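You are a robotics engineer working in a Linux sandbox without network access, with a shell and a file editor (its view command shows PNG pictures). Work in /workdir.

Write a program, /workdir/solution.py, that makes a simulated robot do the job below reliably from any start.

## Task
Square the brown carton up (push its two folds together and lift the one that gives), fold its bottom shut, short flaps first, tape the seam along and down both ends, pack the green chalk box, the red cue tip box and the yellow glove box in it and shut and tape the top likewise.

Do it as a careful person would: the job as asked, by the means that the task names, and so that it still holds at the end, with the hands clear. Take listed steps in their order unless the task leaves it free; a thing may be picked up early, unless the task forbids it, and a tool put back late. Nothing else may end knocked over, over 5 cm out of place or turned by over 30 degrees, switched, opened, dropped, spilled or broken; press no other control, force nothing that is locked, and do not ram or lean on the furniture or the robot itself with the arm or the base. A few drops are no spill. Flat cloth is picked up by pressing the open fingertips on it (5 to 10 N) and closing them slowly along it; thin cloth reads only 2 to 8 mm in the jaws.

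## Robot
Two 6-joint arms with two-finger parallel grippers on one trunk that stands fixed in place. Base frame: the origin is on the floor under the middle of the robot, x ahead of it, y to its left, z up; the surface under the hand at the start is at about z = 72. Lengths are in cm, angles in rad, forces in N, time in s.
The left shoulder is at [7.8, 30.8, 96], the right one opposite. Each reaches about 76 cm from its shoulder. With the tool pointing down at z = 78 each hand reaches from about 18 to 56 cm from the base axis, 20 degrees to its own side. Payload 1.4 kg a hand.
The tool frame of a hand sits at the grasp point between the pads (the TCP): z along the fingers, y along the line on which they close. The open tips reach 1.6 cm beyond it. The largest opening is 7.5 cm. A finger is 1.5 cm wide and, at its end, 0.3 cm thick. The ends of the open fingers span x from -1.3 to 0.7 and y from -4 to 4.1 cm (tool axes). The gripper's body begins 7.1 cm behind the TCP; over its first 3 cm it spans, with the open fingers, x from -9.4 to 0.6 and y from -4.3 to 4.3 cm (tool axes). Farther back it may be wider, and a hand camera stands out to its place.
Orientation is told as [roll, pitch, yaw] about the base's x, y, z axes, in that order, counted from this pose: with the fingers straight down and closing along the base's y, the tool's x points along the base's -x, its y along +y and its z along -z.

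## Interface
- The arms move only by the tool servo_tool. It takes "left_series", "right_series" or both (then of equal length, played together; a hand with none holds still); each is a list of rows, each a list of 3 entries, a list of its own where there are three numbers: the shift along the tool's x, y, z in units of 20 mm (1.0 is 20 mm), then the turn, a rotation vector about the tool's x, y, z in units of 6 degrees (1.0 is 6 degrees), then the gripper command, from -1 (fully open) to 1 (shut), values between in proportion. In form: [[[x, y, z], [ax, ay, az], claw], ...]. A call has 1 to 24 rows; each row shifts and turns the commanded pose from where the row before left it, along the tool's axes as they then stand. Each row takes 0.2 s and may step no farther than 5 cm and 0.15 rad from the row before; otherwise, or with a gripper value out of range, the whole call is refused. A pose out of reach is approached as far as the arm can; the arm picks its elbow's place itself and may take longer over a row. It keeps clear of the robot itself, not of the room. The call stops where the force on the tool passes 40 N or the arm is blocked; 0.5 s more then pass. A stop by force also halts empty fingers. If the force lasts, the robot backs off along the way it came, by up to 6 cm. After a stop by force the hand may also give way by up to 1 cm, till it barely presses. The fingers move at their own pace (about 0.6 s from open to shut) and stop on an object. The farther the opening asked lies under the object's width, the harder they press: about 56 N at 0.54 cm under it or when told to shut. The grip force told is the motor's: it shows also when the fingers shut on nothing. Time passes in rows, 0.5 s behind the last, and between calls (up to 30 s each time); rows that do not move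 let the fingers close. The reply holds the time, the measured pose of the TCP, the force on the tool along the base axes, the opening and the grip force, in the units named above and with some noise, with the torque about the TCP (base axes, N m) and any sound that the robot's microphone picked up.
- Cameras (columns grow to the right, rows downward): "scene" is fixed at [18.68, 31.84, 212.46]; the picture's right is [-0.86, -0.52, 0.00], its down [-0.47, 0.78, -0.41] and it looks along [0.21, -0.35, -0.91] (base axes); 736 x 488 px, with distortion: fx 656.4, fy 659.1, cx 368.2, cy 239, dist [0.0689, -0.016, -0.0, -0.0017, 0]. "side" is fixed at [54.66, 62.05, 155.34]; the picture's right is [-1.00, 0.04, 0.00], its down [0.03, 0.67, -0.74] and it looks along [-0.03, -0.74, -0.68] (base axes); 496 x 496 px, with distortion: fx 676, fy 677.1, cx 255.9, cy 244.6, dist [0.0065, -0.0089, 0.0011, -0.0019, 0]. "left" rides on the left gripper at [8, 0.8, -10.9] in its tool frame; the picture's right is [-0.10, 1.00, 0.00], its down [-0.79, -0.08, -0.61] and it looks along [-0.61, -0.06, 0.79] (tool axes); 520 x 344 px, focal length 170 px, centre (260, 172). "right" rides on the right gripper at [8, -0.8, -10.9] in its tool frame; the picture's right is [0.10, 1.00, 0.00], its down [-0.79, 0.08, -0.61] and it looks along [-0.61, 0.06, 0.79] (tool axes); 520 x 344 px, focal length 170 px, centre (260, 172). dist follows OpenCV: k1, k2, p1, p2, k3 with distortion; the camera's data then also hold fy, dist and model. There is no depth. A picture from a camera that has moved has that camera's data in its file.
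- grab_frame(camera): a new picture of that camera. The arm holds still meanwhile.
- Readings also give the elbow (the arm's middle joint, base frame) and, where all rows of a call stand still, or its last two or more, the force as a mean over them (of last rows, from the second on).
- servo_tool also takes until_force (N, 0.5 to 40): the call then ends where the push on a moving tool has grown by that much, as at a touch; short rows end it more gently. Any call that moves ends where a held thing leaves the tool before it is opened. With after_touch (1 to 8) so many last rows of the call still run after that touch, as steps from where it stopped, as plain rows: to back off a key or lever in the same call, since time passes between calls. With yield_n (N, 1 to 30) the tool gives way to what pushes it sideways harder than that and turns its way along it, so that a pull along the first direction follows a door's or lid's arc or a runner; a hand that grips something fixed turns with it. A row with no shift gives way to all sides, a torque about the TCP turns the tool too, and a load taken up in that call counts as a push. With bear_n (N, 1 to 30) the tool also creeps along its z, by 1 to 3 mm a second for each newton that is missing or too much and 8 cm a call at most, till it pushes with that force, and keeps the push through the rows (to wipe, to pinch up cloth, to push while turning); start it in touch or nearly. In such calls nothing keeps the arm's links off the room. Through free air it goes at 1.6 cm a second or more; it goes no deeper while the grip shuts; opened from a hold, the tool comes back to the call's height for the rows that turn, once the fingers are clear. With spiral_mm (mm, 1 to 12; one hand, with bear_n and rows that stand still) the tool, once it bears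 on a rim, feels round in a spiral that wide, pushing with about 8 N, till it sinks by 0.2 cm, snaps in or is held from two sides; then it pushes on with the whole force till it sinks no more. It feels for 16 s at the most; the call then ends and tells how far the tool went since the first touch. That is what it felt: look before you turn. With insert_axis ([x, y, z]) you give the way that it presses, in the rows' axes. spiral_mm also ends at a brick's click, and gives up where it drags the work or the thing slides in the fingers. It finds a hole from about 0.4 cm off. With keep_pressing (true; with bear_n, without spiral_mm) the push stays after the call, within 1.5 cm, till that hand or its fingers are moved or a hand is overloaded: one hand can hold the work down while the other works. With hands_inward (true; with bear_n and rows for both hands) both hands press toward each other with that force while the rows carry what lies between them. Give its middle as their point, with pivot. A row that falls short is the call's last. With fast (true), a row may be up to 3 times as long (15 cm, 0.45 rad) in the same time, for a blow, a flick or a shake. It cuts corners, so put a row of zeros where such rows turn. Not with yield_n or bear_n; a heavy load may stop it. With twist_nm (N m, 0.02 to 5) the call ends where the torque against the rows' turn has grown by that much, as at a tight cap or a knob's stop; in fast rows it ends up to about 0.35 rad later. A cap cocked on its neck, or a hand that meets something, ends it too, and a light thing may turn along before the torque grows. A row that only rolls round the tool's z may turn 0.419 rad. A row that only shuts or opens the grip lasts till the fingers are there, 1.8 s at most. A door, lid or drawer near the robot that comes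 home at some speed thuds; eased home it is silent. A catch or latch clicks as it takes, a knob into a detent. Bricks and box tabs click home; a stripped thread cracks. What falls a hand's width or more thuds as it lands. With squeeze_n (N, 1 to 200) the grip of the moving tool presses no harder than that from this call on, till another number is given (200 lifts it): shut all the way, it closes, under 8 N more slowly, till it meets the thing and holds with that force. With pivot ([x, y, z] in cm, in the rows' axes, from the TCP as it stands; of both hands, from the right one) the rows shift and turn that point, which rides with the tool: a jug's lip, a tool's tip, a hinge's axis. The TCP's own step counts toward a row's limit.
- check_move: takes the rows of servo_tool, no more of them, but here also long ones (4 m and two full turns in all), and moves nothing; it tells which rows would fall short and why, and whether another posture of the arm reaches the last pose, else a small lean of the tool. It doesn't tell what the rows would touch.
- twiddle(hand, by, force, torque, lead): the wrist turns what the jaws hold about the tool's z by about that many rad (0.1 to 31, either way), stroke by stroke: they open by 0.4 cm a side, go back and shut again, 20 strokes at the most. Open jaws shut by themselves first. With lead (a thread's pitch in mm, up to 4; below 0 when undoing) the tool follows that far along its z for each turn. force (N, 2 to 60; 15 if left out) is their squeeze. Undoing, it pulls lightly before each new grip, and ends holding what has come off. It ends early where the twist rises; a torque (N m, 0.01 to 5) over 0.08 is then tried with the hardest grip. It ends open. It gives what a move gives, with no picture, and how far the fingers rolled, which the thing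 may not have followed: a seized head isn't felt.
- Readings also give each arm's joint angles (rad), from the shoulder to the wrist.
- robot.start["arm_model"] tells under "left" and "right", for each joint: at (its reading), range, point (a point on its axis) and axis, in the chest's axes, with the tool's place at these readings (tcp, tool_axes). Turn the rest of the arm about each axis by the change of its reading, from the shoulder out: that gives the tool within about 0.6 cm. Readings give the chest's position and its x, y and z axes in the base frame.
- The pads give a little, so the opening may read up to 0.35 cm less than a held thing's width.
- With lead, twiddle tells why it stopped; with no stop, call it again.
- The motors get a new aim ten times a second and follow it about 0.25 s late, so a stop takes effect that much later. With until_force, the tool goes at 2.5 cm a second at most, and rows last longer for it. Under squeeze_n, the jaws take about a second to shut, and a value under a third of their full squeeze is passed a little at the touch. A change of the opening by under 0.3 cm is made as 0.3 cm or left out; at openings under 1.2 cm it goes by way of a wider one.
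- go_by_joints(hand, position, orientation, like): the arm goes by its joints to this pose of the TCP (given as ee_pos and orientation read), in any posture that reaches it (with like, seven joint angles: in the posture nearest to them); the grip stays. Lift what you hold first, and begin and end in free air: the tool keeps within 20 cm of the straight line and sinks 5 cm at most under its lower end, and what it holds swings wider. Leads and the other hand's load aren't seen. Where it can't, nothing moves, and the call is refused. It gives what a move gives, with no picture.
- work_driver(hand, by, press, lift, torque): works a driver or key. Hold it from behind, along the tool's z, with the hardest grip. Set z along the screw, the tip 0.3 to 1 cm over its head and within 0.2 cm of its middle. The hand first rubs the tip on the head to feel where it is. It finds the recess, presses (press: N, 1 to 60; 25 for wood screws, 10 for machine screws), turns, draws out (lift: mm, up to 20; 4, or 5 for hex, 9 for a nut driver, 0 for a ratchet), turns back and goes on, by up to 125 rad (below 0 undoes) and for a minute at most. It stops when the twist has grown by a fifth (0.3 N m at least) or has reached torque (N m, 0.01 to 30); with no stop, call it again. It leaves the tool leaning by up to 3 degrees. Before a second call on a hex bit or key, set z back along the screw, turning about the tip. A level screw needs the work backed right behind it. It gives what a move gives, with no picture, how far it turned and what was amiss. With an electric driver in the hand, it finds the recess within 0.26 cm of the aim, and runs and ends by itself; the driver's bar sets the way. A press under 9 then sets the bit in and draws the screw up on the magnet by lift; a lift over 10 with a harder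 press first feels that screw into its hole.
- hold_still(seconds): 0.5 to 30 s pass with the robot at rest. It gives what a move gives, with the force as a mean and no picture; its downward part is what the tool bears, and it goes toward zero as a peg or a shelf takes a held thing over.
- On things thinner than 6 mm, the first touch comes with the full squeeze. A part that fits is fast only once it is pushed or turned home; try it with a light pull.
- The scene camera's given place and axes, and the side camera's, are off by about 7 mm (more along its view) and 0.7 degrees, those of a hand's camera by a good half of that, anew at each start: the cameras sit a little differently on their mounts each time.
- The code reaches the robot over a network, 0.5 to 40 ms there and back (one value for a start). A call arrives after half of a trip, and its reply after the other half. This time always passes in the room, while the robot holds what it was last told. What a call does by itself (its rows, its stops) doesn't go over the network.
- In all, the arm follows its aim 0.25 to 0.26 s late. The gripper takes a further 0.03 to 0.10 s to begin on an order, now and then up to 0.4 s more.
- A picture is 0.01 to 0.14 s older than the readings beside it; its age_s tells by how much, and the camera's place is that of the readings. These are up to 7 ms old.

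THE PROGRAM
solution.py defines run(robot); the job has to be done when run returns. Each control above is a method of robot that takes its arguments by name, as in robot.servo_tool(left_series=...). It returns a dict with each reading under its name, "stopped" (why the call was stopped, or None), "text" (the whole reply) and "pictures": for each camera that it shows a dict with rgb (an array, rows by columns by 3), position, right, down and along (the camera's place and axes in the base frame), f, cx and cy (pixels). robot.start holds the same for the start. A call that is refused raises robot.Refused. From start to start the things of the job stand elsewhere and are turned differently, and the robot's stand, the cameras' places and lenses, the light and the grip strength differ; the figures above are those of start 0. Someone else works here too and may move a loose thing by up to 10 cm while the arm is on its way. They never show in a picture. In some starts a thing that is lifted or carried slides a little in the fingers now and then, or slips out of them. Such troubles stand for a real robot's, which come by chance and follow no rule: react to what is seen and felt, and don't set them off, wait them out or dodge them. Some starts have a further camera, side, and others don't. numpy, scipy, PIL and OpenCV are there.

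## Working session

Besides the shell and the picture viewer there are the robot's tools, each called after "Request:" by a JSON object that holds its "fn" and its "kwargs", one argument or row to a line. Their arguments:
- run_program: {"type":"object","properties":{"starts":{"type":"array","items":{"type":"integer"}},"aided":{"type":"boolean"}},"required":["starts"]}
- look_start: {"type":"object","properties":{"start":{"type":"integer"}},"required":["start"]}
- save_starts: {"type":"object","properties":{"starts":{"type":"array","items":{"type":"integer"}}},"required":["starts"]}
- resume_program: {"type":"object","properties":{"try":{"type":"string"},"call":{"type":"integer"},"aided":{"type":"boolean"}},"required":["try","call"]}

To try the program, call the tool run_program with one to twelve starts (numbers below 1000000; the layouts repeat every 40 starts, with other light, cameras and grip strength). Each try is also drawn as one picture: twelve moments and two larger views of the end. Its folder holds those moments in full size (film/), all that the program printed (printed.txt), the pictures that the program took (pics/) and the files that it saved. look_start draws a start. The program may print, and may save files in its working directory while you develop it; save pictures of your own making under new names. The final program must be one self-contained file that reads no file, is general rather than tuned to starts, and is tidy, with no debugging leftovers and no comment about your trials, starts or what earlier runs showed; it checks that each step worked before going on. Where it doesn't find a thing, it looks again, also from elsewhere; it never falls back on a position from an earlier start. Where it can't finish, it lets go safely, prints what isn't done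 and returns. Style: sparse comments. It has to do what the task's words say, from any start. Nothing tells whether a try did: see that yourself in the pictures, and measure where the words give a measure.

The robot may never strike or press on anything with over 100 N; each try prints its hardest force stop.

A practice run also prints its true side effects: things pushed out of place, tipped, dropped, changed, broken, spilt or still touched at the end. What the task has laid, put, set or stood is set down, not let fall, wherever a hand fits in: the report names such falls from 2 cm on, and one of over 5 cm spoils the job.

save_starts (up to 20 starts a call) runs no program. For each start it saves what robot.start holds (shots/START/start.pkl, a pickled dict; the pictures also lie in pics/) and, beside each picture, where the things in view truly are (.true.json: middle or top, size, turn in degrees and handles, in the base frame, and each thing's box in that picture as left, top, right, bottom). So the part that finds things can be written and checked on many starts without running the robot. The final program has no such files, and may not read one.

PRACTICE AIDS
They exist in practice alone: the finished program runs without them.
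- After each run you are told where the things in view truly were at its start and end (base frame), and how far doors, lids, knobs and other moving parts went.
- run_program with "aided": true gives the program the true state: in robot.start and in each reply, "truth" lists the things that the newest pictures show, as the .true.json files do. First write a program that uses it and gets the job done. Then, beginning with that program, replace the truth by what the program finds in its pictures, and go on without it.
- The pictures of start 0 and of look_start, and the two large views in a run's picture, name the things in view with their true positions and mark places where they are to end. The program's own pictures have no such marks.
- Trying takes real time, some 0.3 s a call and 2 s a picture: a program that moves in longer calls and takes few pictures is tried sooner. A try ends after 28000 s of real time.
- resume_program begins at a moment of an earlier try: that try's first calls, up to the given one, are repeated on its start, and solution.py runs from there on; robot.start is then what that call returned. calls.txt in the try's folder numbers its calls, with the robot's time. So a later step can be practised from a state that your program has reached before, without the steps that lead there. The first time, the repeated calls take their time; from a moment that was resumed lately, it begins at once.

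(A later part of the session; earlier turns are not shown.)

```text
Trouble: the folds do not give
Trouble: the folds do not give
Trouble: the folds do not give
Trouble: stopped in row 13 (left hand): the force on the tool passed its limit at 40 N (the readings are from after the stop); the commanded pose is now the measured one
Trouble: the folds do not give
Trouble: stopped in row 14 (left hand): the force on the tool passed its limit at 57 N (the readings are from after the stop); the commanded pose is now the measured one
Trouble: the folds do not give
STOPPED squaring the carton up : the folds do not give t979

start 268: the program ran to its end; ended at 2378 s after 1177 calls; force stops 2, the hardest at 139 N; side effects: none; picture: runs/127_start268/film.png
truly, at the start (base frame, cm): brown carton middle [30.7, -6.8, 72.2], turned -137.0 degrees; green chalk box middle [43.7, 15.2, 73.4], turned 71.0 degrees; brown carton inside top [27.7, -3.5, 79.8], turned -137.0 degrees; red cue tip box middle [50.3, -0.6, 73.5], turned -171.0 degrees; yellow glove box middle [63.3, 4.1, 73.7], turned -8.0 degrees; brown carton left bottom flap middle [27.5, 1.8, 72.8], turned to 0.0 degrees (shut 90.0, open 0.0); brown carton front bottom flap middle [24.7, -0.3, 72.2], turned to 0.0 degrees (shut 90.0, open 0.0); brown carton left wall middle [33.3, -4.4, 72.8], turned to 2.0 degrees (shut 90.0, open 0.0); brown carton back wall middle [19.7, -17.0, 73.1], turned to 178.0 degrees (shut 90.0, open 0.0); brown carton back bottom flap middle [13.7, -10.5, 73.1], turned to 0.0 degrees (shut 90.0, open 0.0); brown carton front top flap middle [36.8, -13.3, 72.2], turned to 0.0 degrees (shut 90.0, open 0.0); brown carton left top flap middle [39.1, -10.6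, 72.8], turned to 0.0 degrees (shut 90.0, open 0.0); brown carton back top flap middle [25.8, -23.5, 73.1], turned to 0.0 degrees (shut 90.0, open 0.0); carton leaflet middle [53.5, -33.5, 85.3], turned -141.0 degrees
truly, at the end (base frame, cm): brown carton middle [38.6, -11.9, 77.2], turned 137.0 degrees; green chalk box middle [48.3, -6.0, 74.1], turned -43.0 degrees; brown carton inside top [43.9, -6.3, 72.8], turned 137.0 degrees; red cue tip box middle [44.4, -10.6, 74.2], turned 137.0 degrees; yellow glove box middle [44.1, -5.7, 77.1], turned -129.0 degrees; brown carton right top flap middle [38.4, -0.9, 81.7], turned to 93.5 degrees (shut 90.0, open 0.0); brown carton front top flap middle [41.3, -9.1, 82.3], turned to 90.3 degrees (shut 90.0, open 0.0); brown carton right wall middle [35.6, 1.6, 77.2], turned to 87.8 degrees (shut 90.0, open 0.0); carton leaflet middle [54.2, -34.2, 85.3], turned -139.0 degrees; brown carton back top flap middle [46.1, -3.1, 82.3], turned to 90.3 degrees (shut 90.0, open 0.0); red tape gun middle [13.8, -44.0, 74.9], turned -28.0 degrees; brown carton left top flap middle [49.0, -11.3, 81.9], turned to 90.0 degrees (shut 90.0, open 0.0); brown carton back wall middle [48.8, -0.3, 77.2], turned to 92.2 degrees (shut 90.0, open 0.0); brown carton left wall middle [51.8, -13.8, 77.2], turned to 87.8 degrees (shut 90.0, open 0.0); brown carton front bottom flap middle [41.3, -9.1, 72.2], turned to 90.0 degrees (shut 90.0, open 0.0); brown carton back bottom flap middle [46.1, -3.1, 72.2], turned to 90.0 degrees (shut 90.0, open 0.0)
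truly, parts that move: brown carton left bottom flap turns from 90 (shut) to 0 (open) degrees: 0 at the start, -1.5 to 156.1 on the way, 89.7 at the end; brown carton front bottom flap turns from 90 (shut) to 0 (open) degrees: 0 at the start, 0 to 90.4 on the way, 90 at the end; brown carton left wall turns from 90 (shut) to 0 (open) degrees: 2 at the start, 2 to 135 on the way, 87.8 at the end; brown carton back wall turns from 90 (shut) to 0 (open) degrees: 178 at the start, 45 to 178 on the way, 92.2 at the end; brown carton back bottom flap turns from 90 (shut) to 0 (open) degrees: 0 at the start, -0.8 to 90.4 on the way, 90 at the end; brown carton front top flap turns from 90 (shut) to 0 (open) degrees: 0 at the start, -11.3 to 90.3 on the way, 90.3 at the end; brown carton left top flap turns from 90 (shut) to 0 (open) degrees: 0 at the start, -1.3 to 144.2 on the way, 90 at the end; brown carton back top flap turns from 90 (shut) to 0 (open) degrees: 0 at the start, -10.1 to 90.3 on the way, 90.3 at the end
Trouble: stopped in row 5 (left hand): the held thing left the tool; the commanded pose is now the measured one
Trouble: the folds do not give
Trouble: stopped in row 6 (left hand): the arm was blocked (hand on something outside); the commanded pose is now the measured one
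Trouble: the folds do not give
Trouble: stopped in row 7 (left hand): the force on the tool passed its limit at 56 N (the readings are from after the stop); the commanded pose is now the measured one
Trouble: the folds do not give
Trouble: the folds do not give
Trouble: a flap does not go down
Trouble: stopped in row 8 (right hand): the held thing left the tool; the commanded pose is now the measured one
END t2378

start 279: the program ran to its end; ended at 1359 s after 720 calls; force stops 0; side effects: none; picture: runs/127_start279/film.png
truly, at the start (base frame, cm): brown carton middle [48.4, 1.5, 72.2], turned -151.0 degrees; green chalk box middle [54.2, 26.2, 73.4], turned -164.0 degrees; brown carton inside top [46.2, 5.4, 79.8], turned -151.0 degrees; red cue tip box middle [66.1, 19.5, 73.5], turned -140.0 degrees; yellow glove box middle [72.9, 2.3, 73.7], turned 152.0 degrees; brown carton back wall middle [35.3, -5.8, 73.1], turned to 178.0 degrees (shut 90.0, open 0.0); brown carton back top flap middle [39.6, -13.6, 73.1], turned to 0.0 degrees (shut 90.0, open 0.0); brown carton back bottom flap middle [30.9, 1.9, 73.1], turned to 0.0 degrees (shut 90.0, open 0.0); brown carton right bottom flap middle [28.1, -0.2, 72.4], turned to -0.0 degrees (shut 90.0, open 0.0); brown carton front top flap middle [52.7, -6.2, 72.2], turned to 0.0 degrees (shut 90.0, open 0.0); brown carton front bottom flap middle [44.0, 9.3, 72.2], turned to 0.0 degrees (shut 90.0, open 0.0); brown carton left bottom flap middle [47.3, 10.6, 72.8], turned to 0.0 degrees (shut 90.0, open 0.0); brown carton left wall middle [51.4, 3.2, 72.8], turned to 2.0 degrees (shut 90.0, open 0.0); brown carton left top flap middle [55.6, -4.2, 72.8], turned to 0.0 degrees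 (shut 90.0, open 0.0); red tape gun middle [16.7, -28.4, 74.9], turned -61.0 degrees; carton leaflet middle [58.9, -29.5, 85.3], turned -130.0 degrees
truly, at the end (base frame, cm): brown carton middle [37.8, -11.9, 77.2], turned 140.0 degrees; green chalk box middle [47.0, -4.4, 74.0], turned 148.0 degrees; brown carton inside top [42.8, -6.0, 72.8], turned 140.0 degrees; red cue tip box middle [44.3, -10.1, 74.2], turned 144.0 degrees; yellow glove box middle [42.5, -6.1, 77.1], turned 45.0 degrees; brown carton right top flap middle [37.1, -0.9, 81.7], turned to 93.4 degrees (shut 90.0, open 0.0); brown carton front top flap middle [40.3, -8.9, 82.3], turned to 90.3 degrees (shut 90.0, open 0.0); red tape gun middle [16.7, -29.2, 74.9], turned -63.0 degrees; brown carton right wall middle [34.1, 1.4, 77.2], turned to 87.8 degrees (shut 90.0, open 0.0); brown carton back top flap middle [44.9, -2.7, 82.3], turned to 90.4 degrees (shut 90.0, open 0.0); brown carton left top flap middle [48.1, -10.7, 81.9], turned to 90.7 degrees (shut 90.0, open 0.0); carton leaflet middle [58.9, -29.5, 85.3], turned -130.0 degrees; brown carton back wall middle [47.3, 0.2, 77.2], turned to 92.2 degrees (shut 90.0, open 0.0); brown carton left wall middle [51.1, -13.0, 77.2], turned to 87.8 degrees (shut 90.0, open 0.0); brown carton right bottom flap middle [37.1, -0.9, 72.7], turned to 91.9 degrees (shut 90.0, open 0.0); brown carton front bottom flap middle [40.3, -8.9, 72.2], turned to 90.0 degrees (shut 90.0, open 0.0)
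truly, parts that move: brown carton back wall turns from 90 (shut) to 0 (open) degrees: 178 at the start, 45 to 178 on the way, 92.2 at the end; brown carton back top flap turns from 90 (shut) to 0 (open) degrees: 0 at the start, 0 to 90.4 on the way, 90.4 at the end; brown carton back bottom flap turns from 90 (shut) to 0 (open) degrees: 0 at the start, -1.5 to 90.5 on the way, 90 at the end; brown carton right bottom flap turns from 90 (shut) to 0 (open) degrees: -0 at the start, -0 to 159 on the way, 91.9 at the end; brown carton front top flap turns from 90 (shut) to 0 (open) degrees: 0 at the start, -0.2 to 90.3 on the way, 90.3 at the end; brown carton front bottom flap turns from 90 (shut) to 0 (open) degrees: 0 at the start, -1.8 to 90.4 on the way, 90 at the end; brown carton left bottom flap turns from 90 (shut) to 0 (open) degrees: 0 at the start, -2.4 to 156.9 on the way, 89.7 at the end; brown carton left wall turns from 90 (shut) to 0 (open) degrees: 2 at the start, 2 to 135 on the way, 87.8 at the end
END t1359

start 271: the program ran to its end; ended at 1017 s after 435 calls; force stops 0; side effects: none; picture: runs/127_start271/film.png
truly, at the start (base frame, cm): brown carton middle [34.1, -11.4, 72.2], turned -141.0 degrees; green chalk box middle [43.1, 11.7, 73.4], turned -62.0 degrees; brown carton inside top [31.3, -7.9, 79.8], turned -141.0 degrees; red cue tip box middle [53.3, 2.3, 73.5], turned -23.0 degrees; yellow glove box middle [61.8, -6.3, 73.7], turned 73.0 degrees; brown carton front top flap middle [39.7, -18.3, 72.2], turned to 0.0 degrees (shut 90.0, open 0.0); brown carton back top flap middle [28.0, -27.7, 73.1], turned to 0.0 degrees (shut 90.0, open 0.0); brown carton left top flap middle [42.2, -15.8, 72.8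], turned to 0.0 degrees (shut 90.0, open 0.0); brown carton back wall middle [22.4, -20.7, 73.1], turned to 178.0 degrees (shut 90.0, open 0.0); brown carton left wall middle [36.9, -9.2, 72.8], turned to 2.0 degrees (shut 90.0, open 0.0); brown carton front bottom flap middle [28.6, -4.4, 72.2], turned to 0.0 degrees (shut 90.0, open 0.0); brown carton back bottom flap middle [16.9, -13.8, 73.1], turned to 0.0 degrees (shut 90.0, open 0.0); brown carton left bottom flap middle [31.6, -2.5, 72.8], turned to 0.0 degrees (shut 90.0, open 0.0); red tape gun middle [13.4, -37.9, 74.9], turned -60.0 degrees; carton leaflet middle [60.6, -38.9, 85.3], turned -143.0 degrees
truly, at the end (base frame, cm): brown carton middle [45.1, -10.5, 72.2], turned -118.0 degrees; green chalk box middle [43.1, 11.7, 73.4], turned -62.0 degrees; brown carton inside top [41.2, -8.4, 79.8], turned -118.0 degrees; red cue tip box middle [54.5, 9.9, 73.5], turned -22.0 degrees; yellow glove box middle [64.9, -8.9, 73.7], turned 73.0 degrees; red tape gun middle [12.5, -37.9, 74.9], turned -63.0 degrees; brown carton right wall middle [36.3, -26.8, 72.5], turned to 2.1 degrees (shut 90.0, open 0.0); brown carton right top flap middle [43.8, -30.8, 72.5], turned to 0.1 degrees (shut 90.0, open 0.0); brown carton back wall middle [38.0, -23.7, 73.1], turned to 177.9 degrees (shut 90.0, open 0.0); brown carton back top flap middle [45.8, -27.9, 73.1], turned to 0.1 degrees (shut 90.0, open 0.0); brown carton back bottom flap middle [30.2, -19.5, 73.1], turned to 0.5 degrees (shut 90.0, open 0.0); carton leaflet middle [60.6, -38.9, 85.3], turned -143.0 degrees; brown carton left bottom flap middle [39.3, -3.4, 72.9], turned to -1.0 degrees (shut 90.0, open 0.0); brown carton front bottom flap middle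 [37.3, -6.3, 72.2], turned to 1.0 degrees (shut 90.0, open 0.0); brown carton left wall middle [46.8, -7.4, 72.8], turned to 2.1 degrees (shut 90.0, open 0.0); brown carton front top flap middle [53.0, -14.7, 72.2], turned to 0.5 degrees (shut 90.0, open 0.0)
truly, parts that move: brown carton front top flap turns from 90 (shut) to 0 (open) degrees: 0 at the start, 0 to 1.2 on the way, 0.5 at the end; brown carton back top flap turns from 90 (shut) to 0 (open) degrees: 0 at the start, -0.2 to 0.1 on the way, 0.1 at the end; brown carton left top flap turns from 90 (shut) to 0 (open) degrees: 0 at the start, -0.5 to 0.1 on the way, -0.2 at the end; brown carton back wall turns from 90 (shut) to 0 (open) degrees: 178 at the start, 150.3 to 178 on the way, 177.9 at the end; brown carton left wall turns from 90 (shut) to 0 (open) degrees: 2 at the start, 2 to 29.7 on the way, 2.1 at the end; brown carton front bottom flap turns from 90 (shut) to 0 (open) degrees: 0 at the start, 0 to 10.9 on the way, 1 at the end; brown carton back bottom flap turns from 90 (shut) to 0 (open) degrees: 0 at the start, -0.7 to 8.7 on the way, 0.5 at the end; brown carton left bottom flap turns from 90 (shut) to 0 (open) degrees: 0 at the start, -8 to 0.1 on the way, -1 at the end
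Trouble: the folds do not give
Trouble: the folds do not give
Trouble: the folds do not give
Trouble: the folds do not give
Trouble: the folds do not give
Trouble: the folds do not give
STOPPED squaring the carton up : the folds do not give t1013

start 280: the program ran to its end; ended at 1270 s after 671 calls; force stops 0; side effects: none; picture: runs/127_start280/film.png
truly, at the start (base frame, cm): brown carton middle [50.3, -22.5, 72.2], turned -154.0 degrees; green chalk box middle [42.4, 1.7, 73.4], turned 29.0 degrees; brown carton inside top [48.4, -18.5, 79.8], turned -154.0 degrees; red cue tip box middle [56.1, 2.3, 73.5], turned -144.0 degrees; yellow glove box middle [68.5, -4.1, 73.7], turned -32.0 degrees; brown carton back bottom flap middle [33.0, -21.0, 73.1], turned to 0.0 degrees (shut 90.0, open 0.0); brown carton right bottom flap middle [30.0, -22.9, 72.4], turned to -0.0 degrees (shut 90.0, open 0.0); brown carton back wall middle [36.8, -29.0, 73.1], turned to 178.0 degrees (shut 90.0, open 0.0); brown carton front bottom flap middle [46.5, -14.5, 72.2], turned to 0.0 degrees (shut 90.0, open 0.0); brown carton back top flap middle [40.7, -37.0, 73.1], turned to 0.0 degrees (shut 90.0, open 0.0); brown carton left bottom flap middle [49.8, -13.3, 72.8], turned to 0.0 degrees (shut 90.0, open 0.0); brown carton left wall middle [53.5, -21.0, 72.8], turned to 2.0 degrees (shut 90.0, open 0.0); brown carton front top flap middle [54.2, -30.5, 72.2], turned to 0.0 degrees (shut 90.0, open 0.0); brown carton left top flap middle [57.2, -28.6, 72.8], turned to 0.0 degrees (shut 90.0, open 0.0); red tape gun middle [17.5, -49.2, 74.9], turned -21.0 degrees; carton leaflet middle [72.9, -39.4, 85.3], turned -140.0 degrees
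truly, at the end (base frame, cm): brown carton middle [45.2, -7.9, 77.2], turned -27.0 degrees; green chalk box middle [45.4, -13.1, 74.0], turned -24.0 degrees; brown carton inside top [41.6, -14.7, 72.8], turned -27.0 degrees; red cue tip box middle [43.3, -19.3, 74.2], turned 154.0 degrees; yellow glove box middle [42.4, -14.5, 77.1], turned -119.0 degrees; brown carton back top flap middle [40.4, -18.4, 82.3], turned to 90.2 degrees (shut 90.0, open 0.0); brown carton back wall middle [38.6, -21.8, 77.2], turned to 92.2 degrees (shut 90.0, open 0.0); brown carton right top flap middle [48.4, -18.4, 81.9], turned to 90.6 degrees (shut 90.0, open 0.0); brown carton left top flap middle [35.4, -11.4, 81.7], turned to 92.8 degrees (shut 90.0, open 0.0); brown carton front top flap middle [43.4, -11.3, 82.3], turned to 90.4 degrees (shut 90.0, open 0.0); brown carton right wall middle [51.8, -20.0, 77.2], turned to 87.8 degrees (shut 90.0, open 0.0); brown carton left wall middle [31.9, -9.7, 77.2], turned to 87.8 degrees (shut 90.0, open 0.0); brown carton back bottom flap middle [40.4, -18.4, 72.2], turned to 90.0 degrees (shut 90.0, open 0.0); red tape gun middle [17.2, -49.1, 74.9], turned -22.0 degrees; brown carton right bottom flap middle [48.4, -18.4, 72.5], turned to 89.7 degrees (shut 90.0, open 0.0); brown carton left bottom flap middle [35.4, -11.4, 72.5], turned to 89.7 degrees (shut 90.0, open 0.0)
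truly, parts that move: brown carton back bottom flap turns from 90 (shut) to 0 (open) degrees: 0 at the start, -5.1 to 90.3 on the way, 90 at the end; brown carton right bottom flap turns from 90 (shut) to 0 (open) degrees: -0 at the start, -2.5 to 152.3 on the way, 89.7 at the end; brown carton back wall turns from 90 (shut) to 0 (open) degrees: 178 at the start, 45 to 178 on the way, 92.2 at the end; brown carton front bottom flap turns from 90 (shut) to 0 (open) degrees: 0 at the start, -1.2 to 90.4 on the way, 90 at the end; brown carton back top flap turns from 90 (shut) to 0 (open) degrees: 0 at the start, -0.4 to 90.3 on the way, 90.2 at the end; brown carton left bottom flap turns from 90 (shut) to 0 (open) degrees: 0 at the start, 0 to 153.7 on the way, 89.7 at the end; brown carton left wall turns from 90 (shut) to 0 (open) degrees: 2 at the start, 2 to 135 on the way, 87.8 at the end; brown carton front top flap turns from 90 (shut) to 0 (open) degrees: 0 at the start, -0.2 to 90.4 on the way, 90.4 at the end
END t1270

start 281: the program ran to its end; ended at 1340 s after 708 calls; force stops 1, the hardest at 40 N; side effects: none; picture: runs/127_start281/film.png
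truly, at the start (base frame, cm): brown carton middle [45.4, -18.8, 72.2], turned -119.0 degrees; green chalk box middle [56.8, 6.6, 73.4], turned -8.0 degrees; brown carton inside top [41.5, -16.7, 79.8], turned -119.0 degrees; red cue tip box middle [64.3, -4.2, 73.5], turned -147.0 degrees; yellow glove box middle [75.7, -15.9, 73.7], turned 136.0 degrees; brown carton back wall middle [38.3, -32.0, 73.1], turned to 178.0 degrees (shut 90.0, open 0.0); brown carton back bottom flap middle [30.5, -27.7, 73.1], turned to 0.0 degrees (shut 90.0, open 0.0); brown carton back top flap middle [46.1, -36.2, 73.1], turned to 0.0 degrees (shut 90.0, open 0.0); brown carton left wall middle [47.1, -15.7, 72.8], turned to 2.0 degrees (shut 90.0, open 0.0); brown carton front bottom flap middle [37.6, -14.6, 72.2], turned to 0.0 degrees (shut 90.0, open 0.0); brown carton front top flap middle [53.2, -23.1, 72.2], turned to 0.0 degrees (shut 90.0, open 0.0); brown carton left bottom flap middle [39.6, -11.7, 72.8], turned to 0.0 degrees (shut 90.0, open 0.0); brown carton left top flap middle [54.6, -19.8, 72.8], turned to 0.0 degrees (shut 90.0, open 0.0); red tape gun middle [22.0, -46.0, 74.9], turned -46.0 degrees; carton leaflet middle [61.0, -54.1, 85.3], turned -150.0 degrees
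truly, at the end (base frame, cm): brown carton middle [49.4, -1.3, 77.2], turned -34.0 degrees; green chalk box middle [49.5, -6.9, 74.1], turned -29.0 degrees; brown carton inside top [45.1, -7.7, 72.8], turned -34.0 degrees; red cue tip box middle [46.6, -12.5, 74.2], turned 147.0 degrees; yellow glove box middle [45.5, -8.0, 77.1], turned -125.0 degrees; brown carton back top flap middle [43.5, -11.2, 82.3], turned to 90.3 degrees (shut 90.0, open 0.0); brown carton back wall middle [41.4, -14.4, 77.2], turned to 92.4 degrees (shut 90.0, open 0.0); brown carton left top flap middle [39.3, -3.7, 81.7], turned to 92.5 degrees (shut 90.0, open 0.0); red tape gun middle [21.9, -45.7, 74.9], turned -50.0 degrees; brown carton right top flap middle [51.4, -12.1, 81.9], turned to 90.0 degrees (shut 90.0, open 0.0); brown carton left wall middle [36.1, -1.7, 77.2], turned to 87.6 degrees (shut 90.0, open 0.0); brown carton front top flap middle [47.3, -4.5, 82.3], turned to 90.3 degrees (shut 90.0, open 0.0); brown carton right wall middle [54.7, -14.1, 77.2], turned to 87.6 degrees (shut 90.0, open 0.0); brown carton back bottom flap middle [43.5, -11.2, 72.2], turned to 90.0 degrees (shut 90.0, open 0.0); brown carton left bottom flap middle [39.3, -3.7, 72.5], turned to 89.7 degrees (shut 90.0, open 0.0); brown carton front bottom flap middle [47.3, -4.5, 72.2], turned to 90.0 degrees (shut 90.0, open 0.0)
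truly, parts that move: brown carton back wall turns from 90 (shut) to 0 (open) degrees: 178 at the start, 45 to 178 on the way, 92.4 at the end; brown carton back bottom flap turns from 90 (shut) to 0 (open) degrees: 0 at the start, -0.1 to 90.3 on the way, 90 at the end; brown carton back top flap turns from 90 (shut) to 0 (open) degrees: 0 at the start, -0.8 to 90.3 on the way, 90.3 at the end; brown carton left wall turns from 90 (shut) to 0 (open) degrees: 2 at the start, 2 to 135 on the way, 87.6 at the end; brown carton front bottom flap turns from 90 (shut) to 0 (open) degrees: 0 at the start, -1.1 to 90.4 on the way, 90 at the end; brown carton front top flap turns from 90 (shut) to 0 (open) degrees: 0 at the start, 0 to 90.3 on the way, 90.3 at the end; brown carton left bottom flap turns from 90 (shut) to 0 (open) degrees: 0 at the start, 0 to 151.9 on the way, 89.7 at the end; brown carton left top flap turns from 90 (shut) to 0 (open) degrees: 0 at the start, 0 to 155.2 on the way, 92.5 at the end
Trouble: stopped in row 12 (left hand): the force on the tool passed its limit at 40 N (the readings are from after the stop); the commanded pose is now the measured one
END t1340

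start 282: the program ran to its end; ended at 1280 s after 681 calls; force stops 0; side effects: none; picture: runs/127_start282/film.png
truly, at the start (base frame, cm): brown carton middle [49.1, -1.1, 72.2], turned -135.0 degrees; green chalk box middle [50.1, 25.5, 73.4], turned 30.0 degrees; brown carton inside top [46.0, 2.1, 79.8], turned -135.0 degrees; red cue tip box middle [65.9, 17.1, 73.5], turned -142.0 degrees; yellow glove box middle [70.9, 5.9, 73.7], turned -83.0 degrees; brown carton back bottom flap middle [32.3, -5.4, 73.1], turned to 0.0 degrees (shut 90.0, open 0.0); brown carton front bottom flap middle [42.9, 5.2, 72.2], turned to 0.0 degrees (shut 90.0, open 0.0); brown carton left bottom flap middle [45.6, 7.4, 72.8], turned to 0.0 degrees (shut 90.0, open 0.0); brown carton back wall middle [38.5, -11.7, 73.1], turned to 178.0 degrees (shut 90.0, open 0.0); red tape gun middle [19.7, -24.6, 74.9], turned -45.0 degrees; brown carton back top flap middle [44.8, -17.9, 73.1], turned to 0.0 degrees (shut 90.0, open 0.0); brown carton left wall middle [51.6, 1.4, 72.8], turned to 2.0 degrees (shut 90.0, open 0.0); brown carton front top flap middle [55.4, -7.3, 72.2], turned to 0.0 degrees (shut 90.0, open 0.0); brown carton left top flap middle [57.6, -4.6, 72.8], turned to 0.0 degrees (shut 90.0, open 0.0)
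truly, at the end (base frame, cm): brown carton middle [46.2, -0.3, 77.2], turned -42.0 degrees; green chalk box middle [45.0, -4.8, 74.0], turned -38.0 degrees; brown carton inside top [41.0, -5.9, 72.8], turned -42.0 degrees; red cue tip box middle [42.1, -10.7, 74.2], turned 140.0 degrees; yellow glove box middle [41.5, -6.2, 77.1], turned -129.0 degrees; brown carton left top flap middle [35.8, -1.1, 81.8], turned to 92.0 degrees (shut 90.0, open 0.0); red tape gun middle [20.5, -24.5, 74.9], turned -44.0 degrees; brown carton back top flap middle [38.8, -9.2, 82.3], turned to 90.3 degrees (shut 90.0, open 0.0); brown carton front top flap middle [43.6, -3.1, 82.4], turned to 89.1 degrees (shut 90.0, open 0.0); brown carton left wall middle [32.9, 1.4, 77.2], turned to 87.9 degrees (shut 90.0, open 0.0); brown carton back wall middle [36.2, -12.0, 77.2], turned to 92.1 degrees (shut 90.0, open 0.0); brown carton right top flap middle [46.6, -11.2, 81.9], turned to 89.9 degrees (shut 90.0, open 0.0); brown carton right wall middle [49.5, -13.7, 77.2], turned to 87.9 degrees (shut 90.0, open 0.0); brown carton left bottom flap middle [35.8, -1.1, 72.5], turned to 89.7 degrees (shut 90.0, open 0.0); brown carton back bottom flap middle [38.8, -9.2, 72.2], turned to 90.0 degrees (shut 90.0, open 0.0); brown carton front bottom flap middle [43.6, -3.1, 72.2], turned to 90.0 degrees (shut 90.0, open 0.0)
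truly, parts that move: brown carton back bottom flap turns from 90 (shut) to 0 (open) degrees: 0 at the start, -2.8 to 90.3 on the way, 90 at the end; brown carton front bottom flap turns from 90 (shut) to 0 (open) degrees: 0 at the start, -1.2 to 90.3 on the way, 90 at the end; brown carton left bottom flap turns from 90 (shut) to 0 (open) degrees: 0 at the start, 0 to 151.6 on the way, 89.7 at the end; brown carton back wall turns from 90 (shut) to 0 (open) degrees: 178 at the start, 45 to 178 on the way, 92.1 at the end; brown carton back top flap turns from 90 (shut) to 0 (open) degrees: 0 at the start, -9 to 90.3 on the way, 90.3 at the end; brown carton left wall turns from 90 (shut) to 0 (open) degrees: 2 at the start, 2 to 135 on the way, 87.9 at the end; brown carton front top flap turns from 90 (shut) to 0 (open) degrees: 0 at the start, 0 to 90.3 on the way, 89.1 at the end; brown carton left top flap turns from 90 (shut) to 0 (open) degrees: 0 at the start, -1.2 to 154.9 on the way, 92 at the end
Trouble: a flap does not go down
END t1280

start 283: the program ran to its end; ended at 1391 s after 744 calls; force stops 0; side effects: none; picture: runs/127_start283/film.png
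truly, at the start (base frame, cm): brown carton middle [43.2, -15.0, 72.2], turned -128.0 degrees; green chalk box middle [35.1, 9.1, 73.4], turned 68.0 degrees; brown carton inside top [39.7, -12.3, 79.8], turned -128.0 degrees; red cue tip box middle [50.9, 2.1, 73.5], turned 148.0 degrees; yellow glove box middle [65.2, -8.0, 73.7], turned 109.0 degrees; brown carton back bottom flap middle [26.9, -21.3, 73.1], turned to 0.0 degrees (shut 90.0, open 0.0); brown carton back wall middle [33.9, -26.8, 73.1], turned to 178.0 degrees (shut 90.0, open 0.0); brown carton front bottom flap middle [36.2, -9.5, 72.2], turned to 0.0 degrees (shut 90.0, open 0.0); brown carton left bottom flap middle [38.7, -7.0, 72.8], turned to 0.0 degrees (shut 90.0, open 0.0); brown carton left wall middle [45.4, -12.3, 72.8], turned to 2.0 degrees (shut 90.0, open 0.0); brown carton back top flap middle [40.8, -32.3, 73.1], turned to 0.0 degrees (shut 90.0, open 0.0); brown carton front top flap middle [50.2, -20.6, 72.2], turned to 0.0 degrees (shut 90.0, open 0.0); brown carton left top flap middle [52.0, -17.6, 72.8], turned to 0.0 degrees (shut 90.0, open 0.0); carton leaflet middle [55.9, -42.1, 85.3], turned -136.0 degrees; red tape gun middle [15.5, -43.2, 74.9], turned -37.0 degrees
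truly, at the end (base frame, cm): brown carton middle [36.7, -11.8, 77.2], turned 137.0 degrees; green chalk box middle [47.3, -6.7, 74.1], turned 134.0 degrees; brown carton inside top [41.9, -6.2, 72.8], turned 137.0 degrees; red cue tip box middle [42.1, -10.9, 74.2], turned 139.0 degrees; yellow glove box middle [41.2, -5.9, 77.2], turned 49.0 degrees; brown carton right top flap middle [36.4, -0.9, 81.6], turned to 94.6 degrees (shut 90.0, open 0.0); brown carton front top flap middle [39.3, -9.0, 82.3], turned to 90.3 degrees (shut 90.0, open 0.0); brown carton right wall middle [33.6, 1.7, 77.2], turned to 87.8 degrees (shut 90.0, open 0.0); brown carton back top flap middle [44.2, -3.0, 82.3], turned to 90.4 degrees (shut 90.0, open 0.0); brown carton left top flap middle [47.0, -11.1, 81.9], turned to 90.9 degrees (shut 90.0, open 0.0); red tape gun middle [15.9, -42.8, 74.9], turned -42.0 degrees; carton leaflet middle [55.9, -42.1, 85.3], turned -136.0 degrees; brown carton back wall middle [46.8, -0.2, 77.2], turned to 92.2 degrees (shut 90.0, open 0.0); brown carton left wall middle [49.9, -13.6, 77.2], turned to 87.8 degrees (shut 90.0, open 0.0); brown carton front bottom flap middle [39.3, -9.0, 72.2], turned to 90.0 degrees (shut 90.0, open 0.0); brown carton left bottom flap middle [47.0, -11.1, 72.5], turned to 89.7 degrees (shut 90.0, open 0.0)
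truly, parts that move: brown carton back bottom flap turns from 90 (shut) to 0 (open) degrees: 0 at the start, -1.4 to 90.5 on the way, 90 at the end; brown carton back wall turns from 90 (shut) to 0 (open) degrees: 178 at the start, 45 to 178 on the way, 92.2 at the end; brown carton front bottom flap turns from 90 (shut) to 0 (open) degrees: 0 at the start, 0 to 90.5 on the way, 90 at the end; brown carton left bottom flap turns from 90 (shut) to 0 (open) degrees: 0 at the start, -1.2 to 157.8 on the way, 89.7 at the end; brown carton left wall turns from 90 (shut) to 0 (open) degrees: 2 at the start, 2 to 135 on the way, 87.8 at the end; brown carton back top flap turns from 90 (shut) to 0 (open) degrees: 0 at the start, 0 to 90.4 on the way, 90.4 at the end; brown carton front top flap turns from 90 (shut) to 0 (open) degrees: 0 at the start, -1.5 to 90.3 on the way, 90.3 at the end; brown carton left top flap turns from 90 (shut) to 0 (open) degrees: 0 at the start, 0 to 144 on the way, 90.9 at the end
Trouble: the folds do not give
END t1391
```

```bash
cd /workdir; grep -n "def " src/f_steps.py | head -80; cat dev/sq.py | head -60
```

```text
10:def lone(options, ready, act):
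14:def better(plans):
18:def dragging(carton, goal, blocks):
32:    def act(arms):
43:def near_fold(carton, angle):
48:def strength(h, P, R, push):
53:def shoved(carton):
57:def squaring(flat, blocks, higher=0, squeeze=32):
84:    def act(arms):
85:        def given():
90:        def press(up, left, right):
93:        def arc(*stations):
135:def on_end_wall(carton, R, angle, gap):
142:def overfolding(carton, blocks):
158:    def arc(angles, force):
161:    def act(arms):
173:def carry(arms, h, ways):
186:def standing_up(carton, goal, blocks, safe):
203:        def pose(angle, at, up):
218:        def act(arms, h=h, ways=ways, x=(*end[i, :2], goal[2] + wrap(yaw[i] - whole, 180))):
226:def shifting(carton, goal, blocks, safe):
250:            def act(arms, h=h, ways=ways, x=(*end[i, :2], carton.x[2] + yaw[i])):
262:def bend(arms, h, carton, k, at, first=0, backed=True):
280:def spreading(carton, blocks):
292:    def at(out, up=0, force=0):
295:    def act(arms):
302:def over_end(carton, k, R, aside, angle, opening=7.5, gap=.2):
313:def folding_shorts(carton, blocks):
334:    def at(h, angle, opening=7.5, gap=.2, up=0):
338:    def push(arms, h, backed):
345:    def act(arms):
366:def folding_long(carton, k, blocks):
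374:    def at(R, back, angle, gap=.2):
390:    def act(arms):
415:def taping(carton, blocks, slip=None):
423:    def gun(along, up, pitch, forward=0, down=0, roller=ROLLER, aside=0):
446:    def act(arms):
449:        def roll(*places):
457:        def seam(*stations):
462:        def listen():
503:def taking(gun, blocks):
508:    def act(arms):
527:def led(gun, goal, blocks, course, hold, R, turning):
539:def nudging(gun, goal, blocks):
549:    def act(arms):
560:def towing(gun, goal, blocks, reluctance):
571:    def act(arms):
585:def on_axle(carton, blocks, path, result):
592:    def axle(x, along, height, tilt, _, share=1):
595:    def hand(h, R, follow, station, gap, force):
611:    def at(station, force, gap=0):
614:    def act(arms):
631:def rolling(carton, blocks):
637:def hoisting(carton, goal, blocks):
646:def sliding(box, goal, blocks):
657:        def act(arms, h=h, p=P[i]):
670:def grasps(box, flip, lean, offset):
676:def picking(options, h, box, p, R, then):
678:    def act(arms):
691:def lifting(box, goal, blocks):
708:def funnel(B, along, top):
715:def packing(carton, box, blocks):
740:def lowering(carton, planned, box, h, ways):
745:    def act(arms):
"""sq.py runs...: every squaring attempt; tips in the carton's frame (s along, t across, z)"""
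from an import *
import re,sys
for run in sys.argv[1:]:
    L=rlog(run); tr=open(f'/workdir/runs/{run}/trace.txt').read().split('\n'); G_=glances(run)
    for k,l in enumerate(tr):
        if 'ACT squaring' not in l: continue
        a=int(l.split()[0]); e_=next(m for m in tr[k+1:] if 'done' in m or 'TROUBLE' in m); b=int(e_.split()[0]); g=G_[max(n for n in G_ if n<=a)]
        OFFSET.update(g['OFFSET']); SHIFT.update(g['SHIFT']); f=g['T']['brown carton']; A=spin(2,f['yaw']*DEG); o=vec(*f['centre'][:2],72)
        S=[(e[0],e[2]) for e in L if e[1]=='state' and a<e[0]<=b]; out={h:[] for h in HANDS}
        for h in HANDS:
            c=chain(h,S[0][1][h][0]); out[h].append('g(%.1f %.1f %.1f)'%tuple(-c.R[2])+' e(%.1f %.1f %.1f)'%tuple(A[:,0]@c.R))
            for n,s in S[1:7]:
                if h in s:
                    c=chain(h,s[h][4]); p=(c.P+c.R@TIP-o)@A; out[h].append('%.1f,%.1f,%.1f'%(p[0]-(-11 if h=='left' else 26),p[1],p[2]))
        print(run[4:],a,'OK' if 'done' in e_ else e_.split('TROUBLE')[1][:22],'T%.0f yaw%d'%(o@heading(-45),f['yaw']))
        for h in HANDS: print('   ',h[0],' '.join(out[h]))
```

```bash
cd /workdir && for s in 271; do echo == $s; cut -c1-190 runs/127_start$s/trace.txt | head -120; done
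```

```text
== 271
   0     0 STEP 0 finding the things
  54    90   find carton [33.6 -11.3 -141.3 3.8] err [-0.5 0.1 -0.3 1.8] tilt0 f0.97/5.1
  54    90   find green box [43.1 12.2 117.5] err [-0.0 0.5 -0.5] z1.4 tilt0 f0.88/4.3
  54    90   find red box [53.2 2.5 155.6] err [-0.1 0.2 -1.4] z1.5 tilt0 f0.81/5.3
  54    90   find yellow box [61.7 -6.0 72.9] err [-0.1 0.3 -0.1] z1.7 tilt0 f0.78/5.7
  54    90   find tape gun [15.3 -40.3 -59.0] err [-0.8 0.4 1.0] z2.9 tilt0 f0.88/2.4
  54    90   corner [47.7 25.3 72.0] [-45.1] offsets [0.2 0.6 0.3 -4.2 0.2 -1.4] [0.1 0.4 0.2 -2.1 1.7 0.6] fixed 6
  54    90 STEP 1 squaring the carton up
  54    90  plan dragging left right room3.0 cpu0.2
  59   128   see carton off0.4 [33.4 -11.3 -141.7 2.9] err [-0.7 0.1 -0.7 0.9] tilt0 f0.96/1.2 cpu0.6
  59   128  ACT dragging
  63   138  done dragging
  68   148   see carton off3.5 [42.2 -15.9 -137.7 -0.2] err [-0.5 0.0 0.3 -2.2] tilt0 f0.97/2.5 f0.97/2.5 cpu1.4
  68   148  plan dragging left right room3.0 cpu0.3
  73   173   see carton off0.5 [42.1 -15.8 -138.4 2.0] err [-0.6 0.1 -0.4 -0.0] tilt0 f0.95/1.4 cpu0.6
  73   173  ACT dragging
  77   181  done dragging
  82   191   see carton off0.8 [41.8 -15.9 -132.6 0.2] err [-0.5 -0.1 0.4 -1.8] tilt0 f0.97/2.6 cpu0.5
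  82   191  plan squaring left right room0.4 cpu0.1
  87   200   see carton off0.5 [41.7 -15.6 -133.0 2.8] err [-0.6 0.2 0.0 0.8] tilt0 f0.97/2.1 cpu0.5
  87   200  ACT squaring
  97   225  TROUBLE the folds do not give @ act:1262 < act:2770 < perform:2214 < perform:2772 < step:2223 < act:2465
 108   243   see carton off2.3 [41.0 -15.3 -127.4 5.0] err [-0.4 -0.0 -0.4 -2.6] tilt0 f0.96/2.6 cpu0.4
 108   243  plan squaring left right room0.7 cpu0.2
 113   252   see carton off0.4 [40.9 -15.2 -128.0 8.3] err [-0.5 0.1 -1.0 0.7] tilt0 f0.97/2.2 cpu0.5
 113   252  ACT squaring
 122   274  TROUBLE the folds do not give @ act:1262 < act:2770 < perform:2214 < perform:2772 < step:2223 < act:2465
 133   292   see carton off3.7 [40.5 -14.9 -119.8 7.8] err [-0.5 -0.0 0.2 -3.2] tilt0 f0.94/2.8 f0.94/2.8 cpu1.3
 133   292  plan sliding left room3.0 cpu0.0
 137   308   see red box off0.2 [53.1 2.6 156.2] err [-0.2 0.3 -0.8] z1.5 tilt0 f0.69/1.8 cpu0.3
 137   308  ACT sliding
 141   316  done sliding
 146   322   see red box off0.7 [54.6 10.3 158.1] err [0.1 0.4 0.1] z1.5 tilt0 f0.80/2.8 f0.64/3.0 cpu0.5
 146   322  plan sliding right room3.0 cpu0.0
 150   326   see yellow box off0.5 [61.7 -6.5 73.1] err [-0.1 -0.2 0.1] z1.7 tilt0 f0.82/1.6 cpu0.3
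 150   326  ACT sliding
 154   333  done sliding
 159   336   see yellow box off0.3 [64.6 -8.9 73.5] err [-0.3 0.0 0.5] z1.7 tilt0 f0.81/3.0 f0.72/3.1 cpu0.5
 159   336  plan dragging left right room3.0 cpu0.3
 164   343   see carton off0.4 [40.4 -14.9 -120.5 10.9] err [-0.6 0.0 -0.5 -0.1] tilt0 f0.95/2.2 cpu0.5
 164   343  ACT dragging
 168   353  done dragging
 173   358   see carton off0.6 [42.6 -8.4 -119.5 1.6] err [-0.4 0.1 -0.5 -1.4] tilt0 f0.98/2.9 cpu0.4
 173   358  plan squaring left right room1.3 cpu0.2
 179   370   see carton off0.2 [42.5 -8.3 -119.8 4.8] err [-0.5 0.2 -0.8 1.8] tilt0 f0.98/1.5 cpu0.5
 179   370  ACT squaring
 188   392  TROUBLE the folds do not give @ act:1262 < act:2770 < perform:2214 < perform:2772 < step:2223 < act:2465
 199   410   see carton off6.5 [38.1 -9.4 -113.3 4.0] err [-0.5 0.1 -0.3 -0.1] tilt0 f0.98/2.7 f0.98/2.7 cpu1.2
 199   410  plan dragging left right room3.0 cpu0.2
 205   450   see carton off0.2 [38.2 -9.4 -113.2 4.5] err [-0.4 0.1 -0.2 0.4] tilt0 f0.96/2.1 cpu0.5
 205   450  ACT dragging
 209   460  done dragging
 214   465   see carton off2.3 [44.8 -9.2 -116.3 1.3] err [-0.4 0.0 -0.3 -1.5] tilt0 f0.99/2.9 cpu0.4
 214   465  plan dragging left right room3.0 cpu0.2
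 219   496   see carton off0.1 [44.8 -9.1 -116.2 3.1] err [-0.4 0.1 -0.2 0.3] tilt0 f0.96/2.0 cpu0.5
 219   496  ACT dragging
 223   504  done dragging
 228   510   see carton off0.7 [42.9 -9.2 -121.1 1.9] err [-0.4 -0.0 -0.1 -0.8] tilt0 f0.98/2.9 cpu0.4
 228   510  plan squaring left right room1.3 cpu0.2
 233   520   see carton off0.4 [42.9 -9.0 -121.6 3.1] err [-0.4 0.2 -0.6 0.4] tilt0 f0.99/2.0 cpu0.5
 233   520  ACT squaring
 242   542  TROUBLE the folds do not give @ act:1262 < act:2770 < perform:2214 < perform:2772 < step:2223 < act:2465
 253   559   see carton off8.7 [37.7 -10.8 -110.7 13.5] err [-0.5 0.1 -0.7 -0.3] tilt0 f0.98/2.8 f0.98/2.8 cpu1.2
 253   559  plan dragging left right room3.0 cpu0.2
 258   577   see carton off0.2 [37.7 -10.8 -111.1 14.5] err [-0.5 0.1 -1.1 0.7] tilt0 f0.96/2.3 cpu0.5
 258   577  ACT dragging
 262   587  done dragging
 267   594   see carton off0.9 [43.9 -10.8 -124.7 2.4] err [-0.3 0.2 -0.7 -0.2] tilt0 f0.96/3.0 cpu0.4
 267   594  plan dragging left right room3.0 cpu0.2
 272   615   see carton off0.2 [43.7 -10.9 -124.8 3.5] err [-0.5 0.1 -0.8 0.9] tilt0 f0.95/2.2 cpu0.5
 272   615  ACT dragging
 276   623  done dragging
 281   629   see carton off0.9 [41.8 -8.7 -122.8 1.1] err [-0.5 0.0 0.2 -0.9] tilt0 f0.98/2.9 cpu0.4
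 281   629  plan dragging left right room3.0 cpu0.2
 286   658   see carton off0.2 [41.9 -8.6 -122.6 2.1] err [-0.4 0.1 0.4 0.1] tilt0 f0.94/2.1 cpu0.5
 286   658  ACT dragging
 290   666  done dragging
 295   672   see carton off0.6 [42.4 -9.0 -128.8 1.3] err [-0.4 0.1 0.2 -0.8] tilt0 f0.98/3.0 cpu0.4
 295   672  plan dragging left right room3.0 cpu0.2
 300   680   see carton off0.2 [42.5 -8.9 -128.6 2.5] err [-0.3 0.2 0.4 0.4] tilt0 f0.93/2.1 cpu0.5
 300   680  ACT dragging
 304   688  done dragging
 309   694   see carton off1.9 [42.1 -6.3 -118.8 0.7] err [-0.4 0.0 0.2 -1.3] tilt0 f0.98/2.9 cpu0.4
 309   694  plan dragging left right room3.0 cpu0.2
 314   726   see carton off0.3 [42.1 -6.3 -119.2 2.8] err [-0.4 0.0 -0.2 0.8] tilt0 f0.96/2.2 cpu0.5
 314   726  ACT dragging
 318   734  done dragging
 323   740   see carton off1.3 [42.7 -10.9 -126.6 1.2] err [-0.4 0.1 0.4 -1.0] tilt0 f0.98/3.0 cpu0.4
 323   740  plan dragging left right room3.0 cpu0.2
 328   767   see carton off0.5 [42.6 -10.9 -127.4 2.9] err [-0.5 0.1 -0.4 0.7] tilt0 f0.94/2.2 cpu0.5
 328   767  ACT dragging
 332   774  done dragging
 337   780   see carton off1.9 [42.3 -8.3 -116.4 0.9] err [-0.4 0.1 -0.4 -1.1] tilt0 f0.98/2.9 cpu0.4
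 337   780  plan dragging left right room3.0 cpu0.2
 342   803   see carton off0.3 [42.2 -8.3 -116.8 2.5] err [-0.5 0.1 -0.8 0.5] tilt0 f0.94/2.1 cpu0.4
 342   803  ACT dragging
 346   810  done dragging
 351   816   see carton off2.0 [43.0 -9.4 -125.1 1.5] err [-0.4 0.1 -0.1 -0.6] tilt0 f0.98/3.0 cpu0.3
 351   816  plan dragging left right room3.0 cpu0.2
 356   824   see carton off0.0 [43.0 -9.4 -125.1 3.3] err [-0.4 0.1 -0.1 1.2] tilt0 f0.90/2.1 cpu0.5
 356   824  ACT dragging
 360   833  done dragging
 365   838   see carton off0.7 [40.9 -7.2 -126.2 1.3] err [-0.3 0.1 -0.2 -0.7] tilt0 f0.98/2.9 cpu0.4
 365   838  plan squaring left right room0.6 cpu0.2
 371   849   see carton off0.4 [40.8 -7.2 -126.9 4.1] err [-0.4 0.1 -0.9 2.1] tilt0 f0.99/2.1 cpu0.4
 371   849  ACT squaring
 380   871  TROUBLE the folds do not give @ act:1262 < act:2770 < perform:2214 < perform:2772 < step:2223 < act:2465
 392   891   see carton off1.8 [40.0 -7.6 -123.6 4.6] err [-0.5 -0.0 -0.6 -2.3] tilt0 f0.98/2.6 cpu0.4
 392   891  plan squaring left right room0.3 cpu0.2
 398   922   see carton off0.3 [40.0 -7.4 -123.9 7.2] err [-0.5 0.2 -0.9 0.3] tilt0 f0.98/2.0 cpu0.4
 398   922  ACT squaring
 407   944  TROUBLE the folds do not give @ act:1262 < act:2770 < perform:2214 < perform:2772 < step:2223 < act:2465
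 418   962   see carton off3.1 [40.1 -7.8 -118.5 9.0] err [-0.4 -0.0 -0.5 -2.4] tilt0 f0.98/2.7 f0.98/2.7 cpu1.2
 418   962  plan dragging left right room3.0 cpu0.2
 423   998   see carton off0.3 [40.0 -7.6 -118.7 12.7] err [-0.5 0.2 -0.7 1.3] tilt0 f0.91/2.0 cpu0.5
 423   998  ACT dragging
 427  1007  done dragging
 432  1013   see carton off1.0 [44.8 -10.5 -118.8 1.0] err [-0.3 0.0 -0.8 -1.1] tilt0 f0.98/2.9 cpu0.4
 432  1013 STOPPED the folds do not give
```

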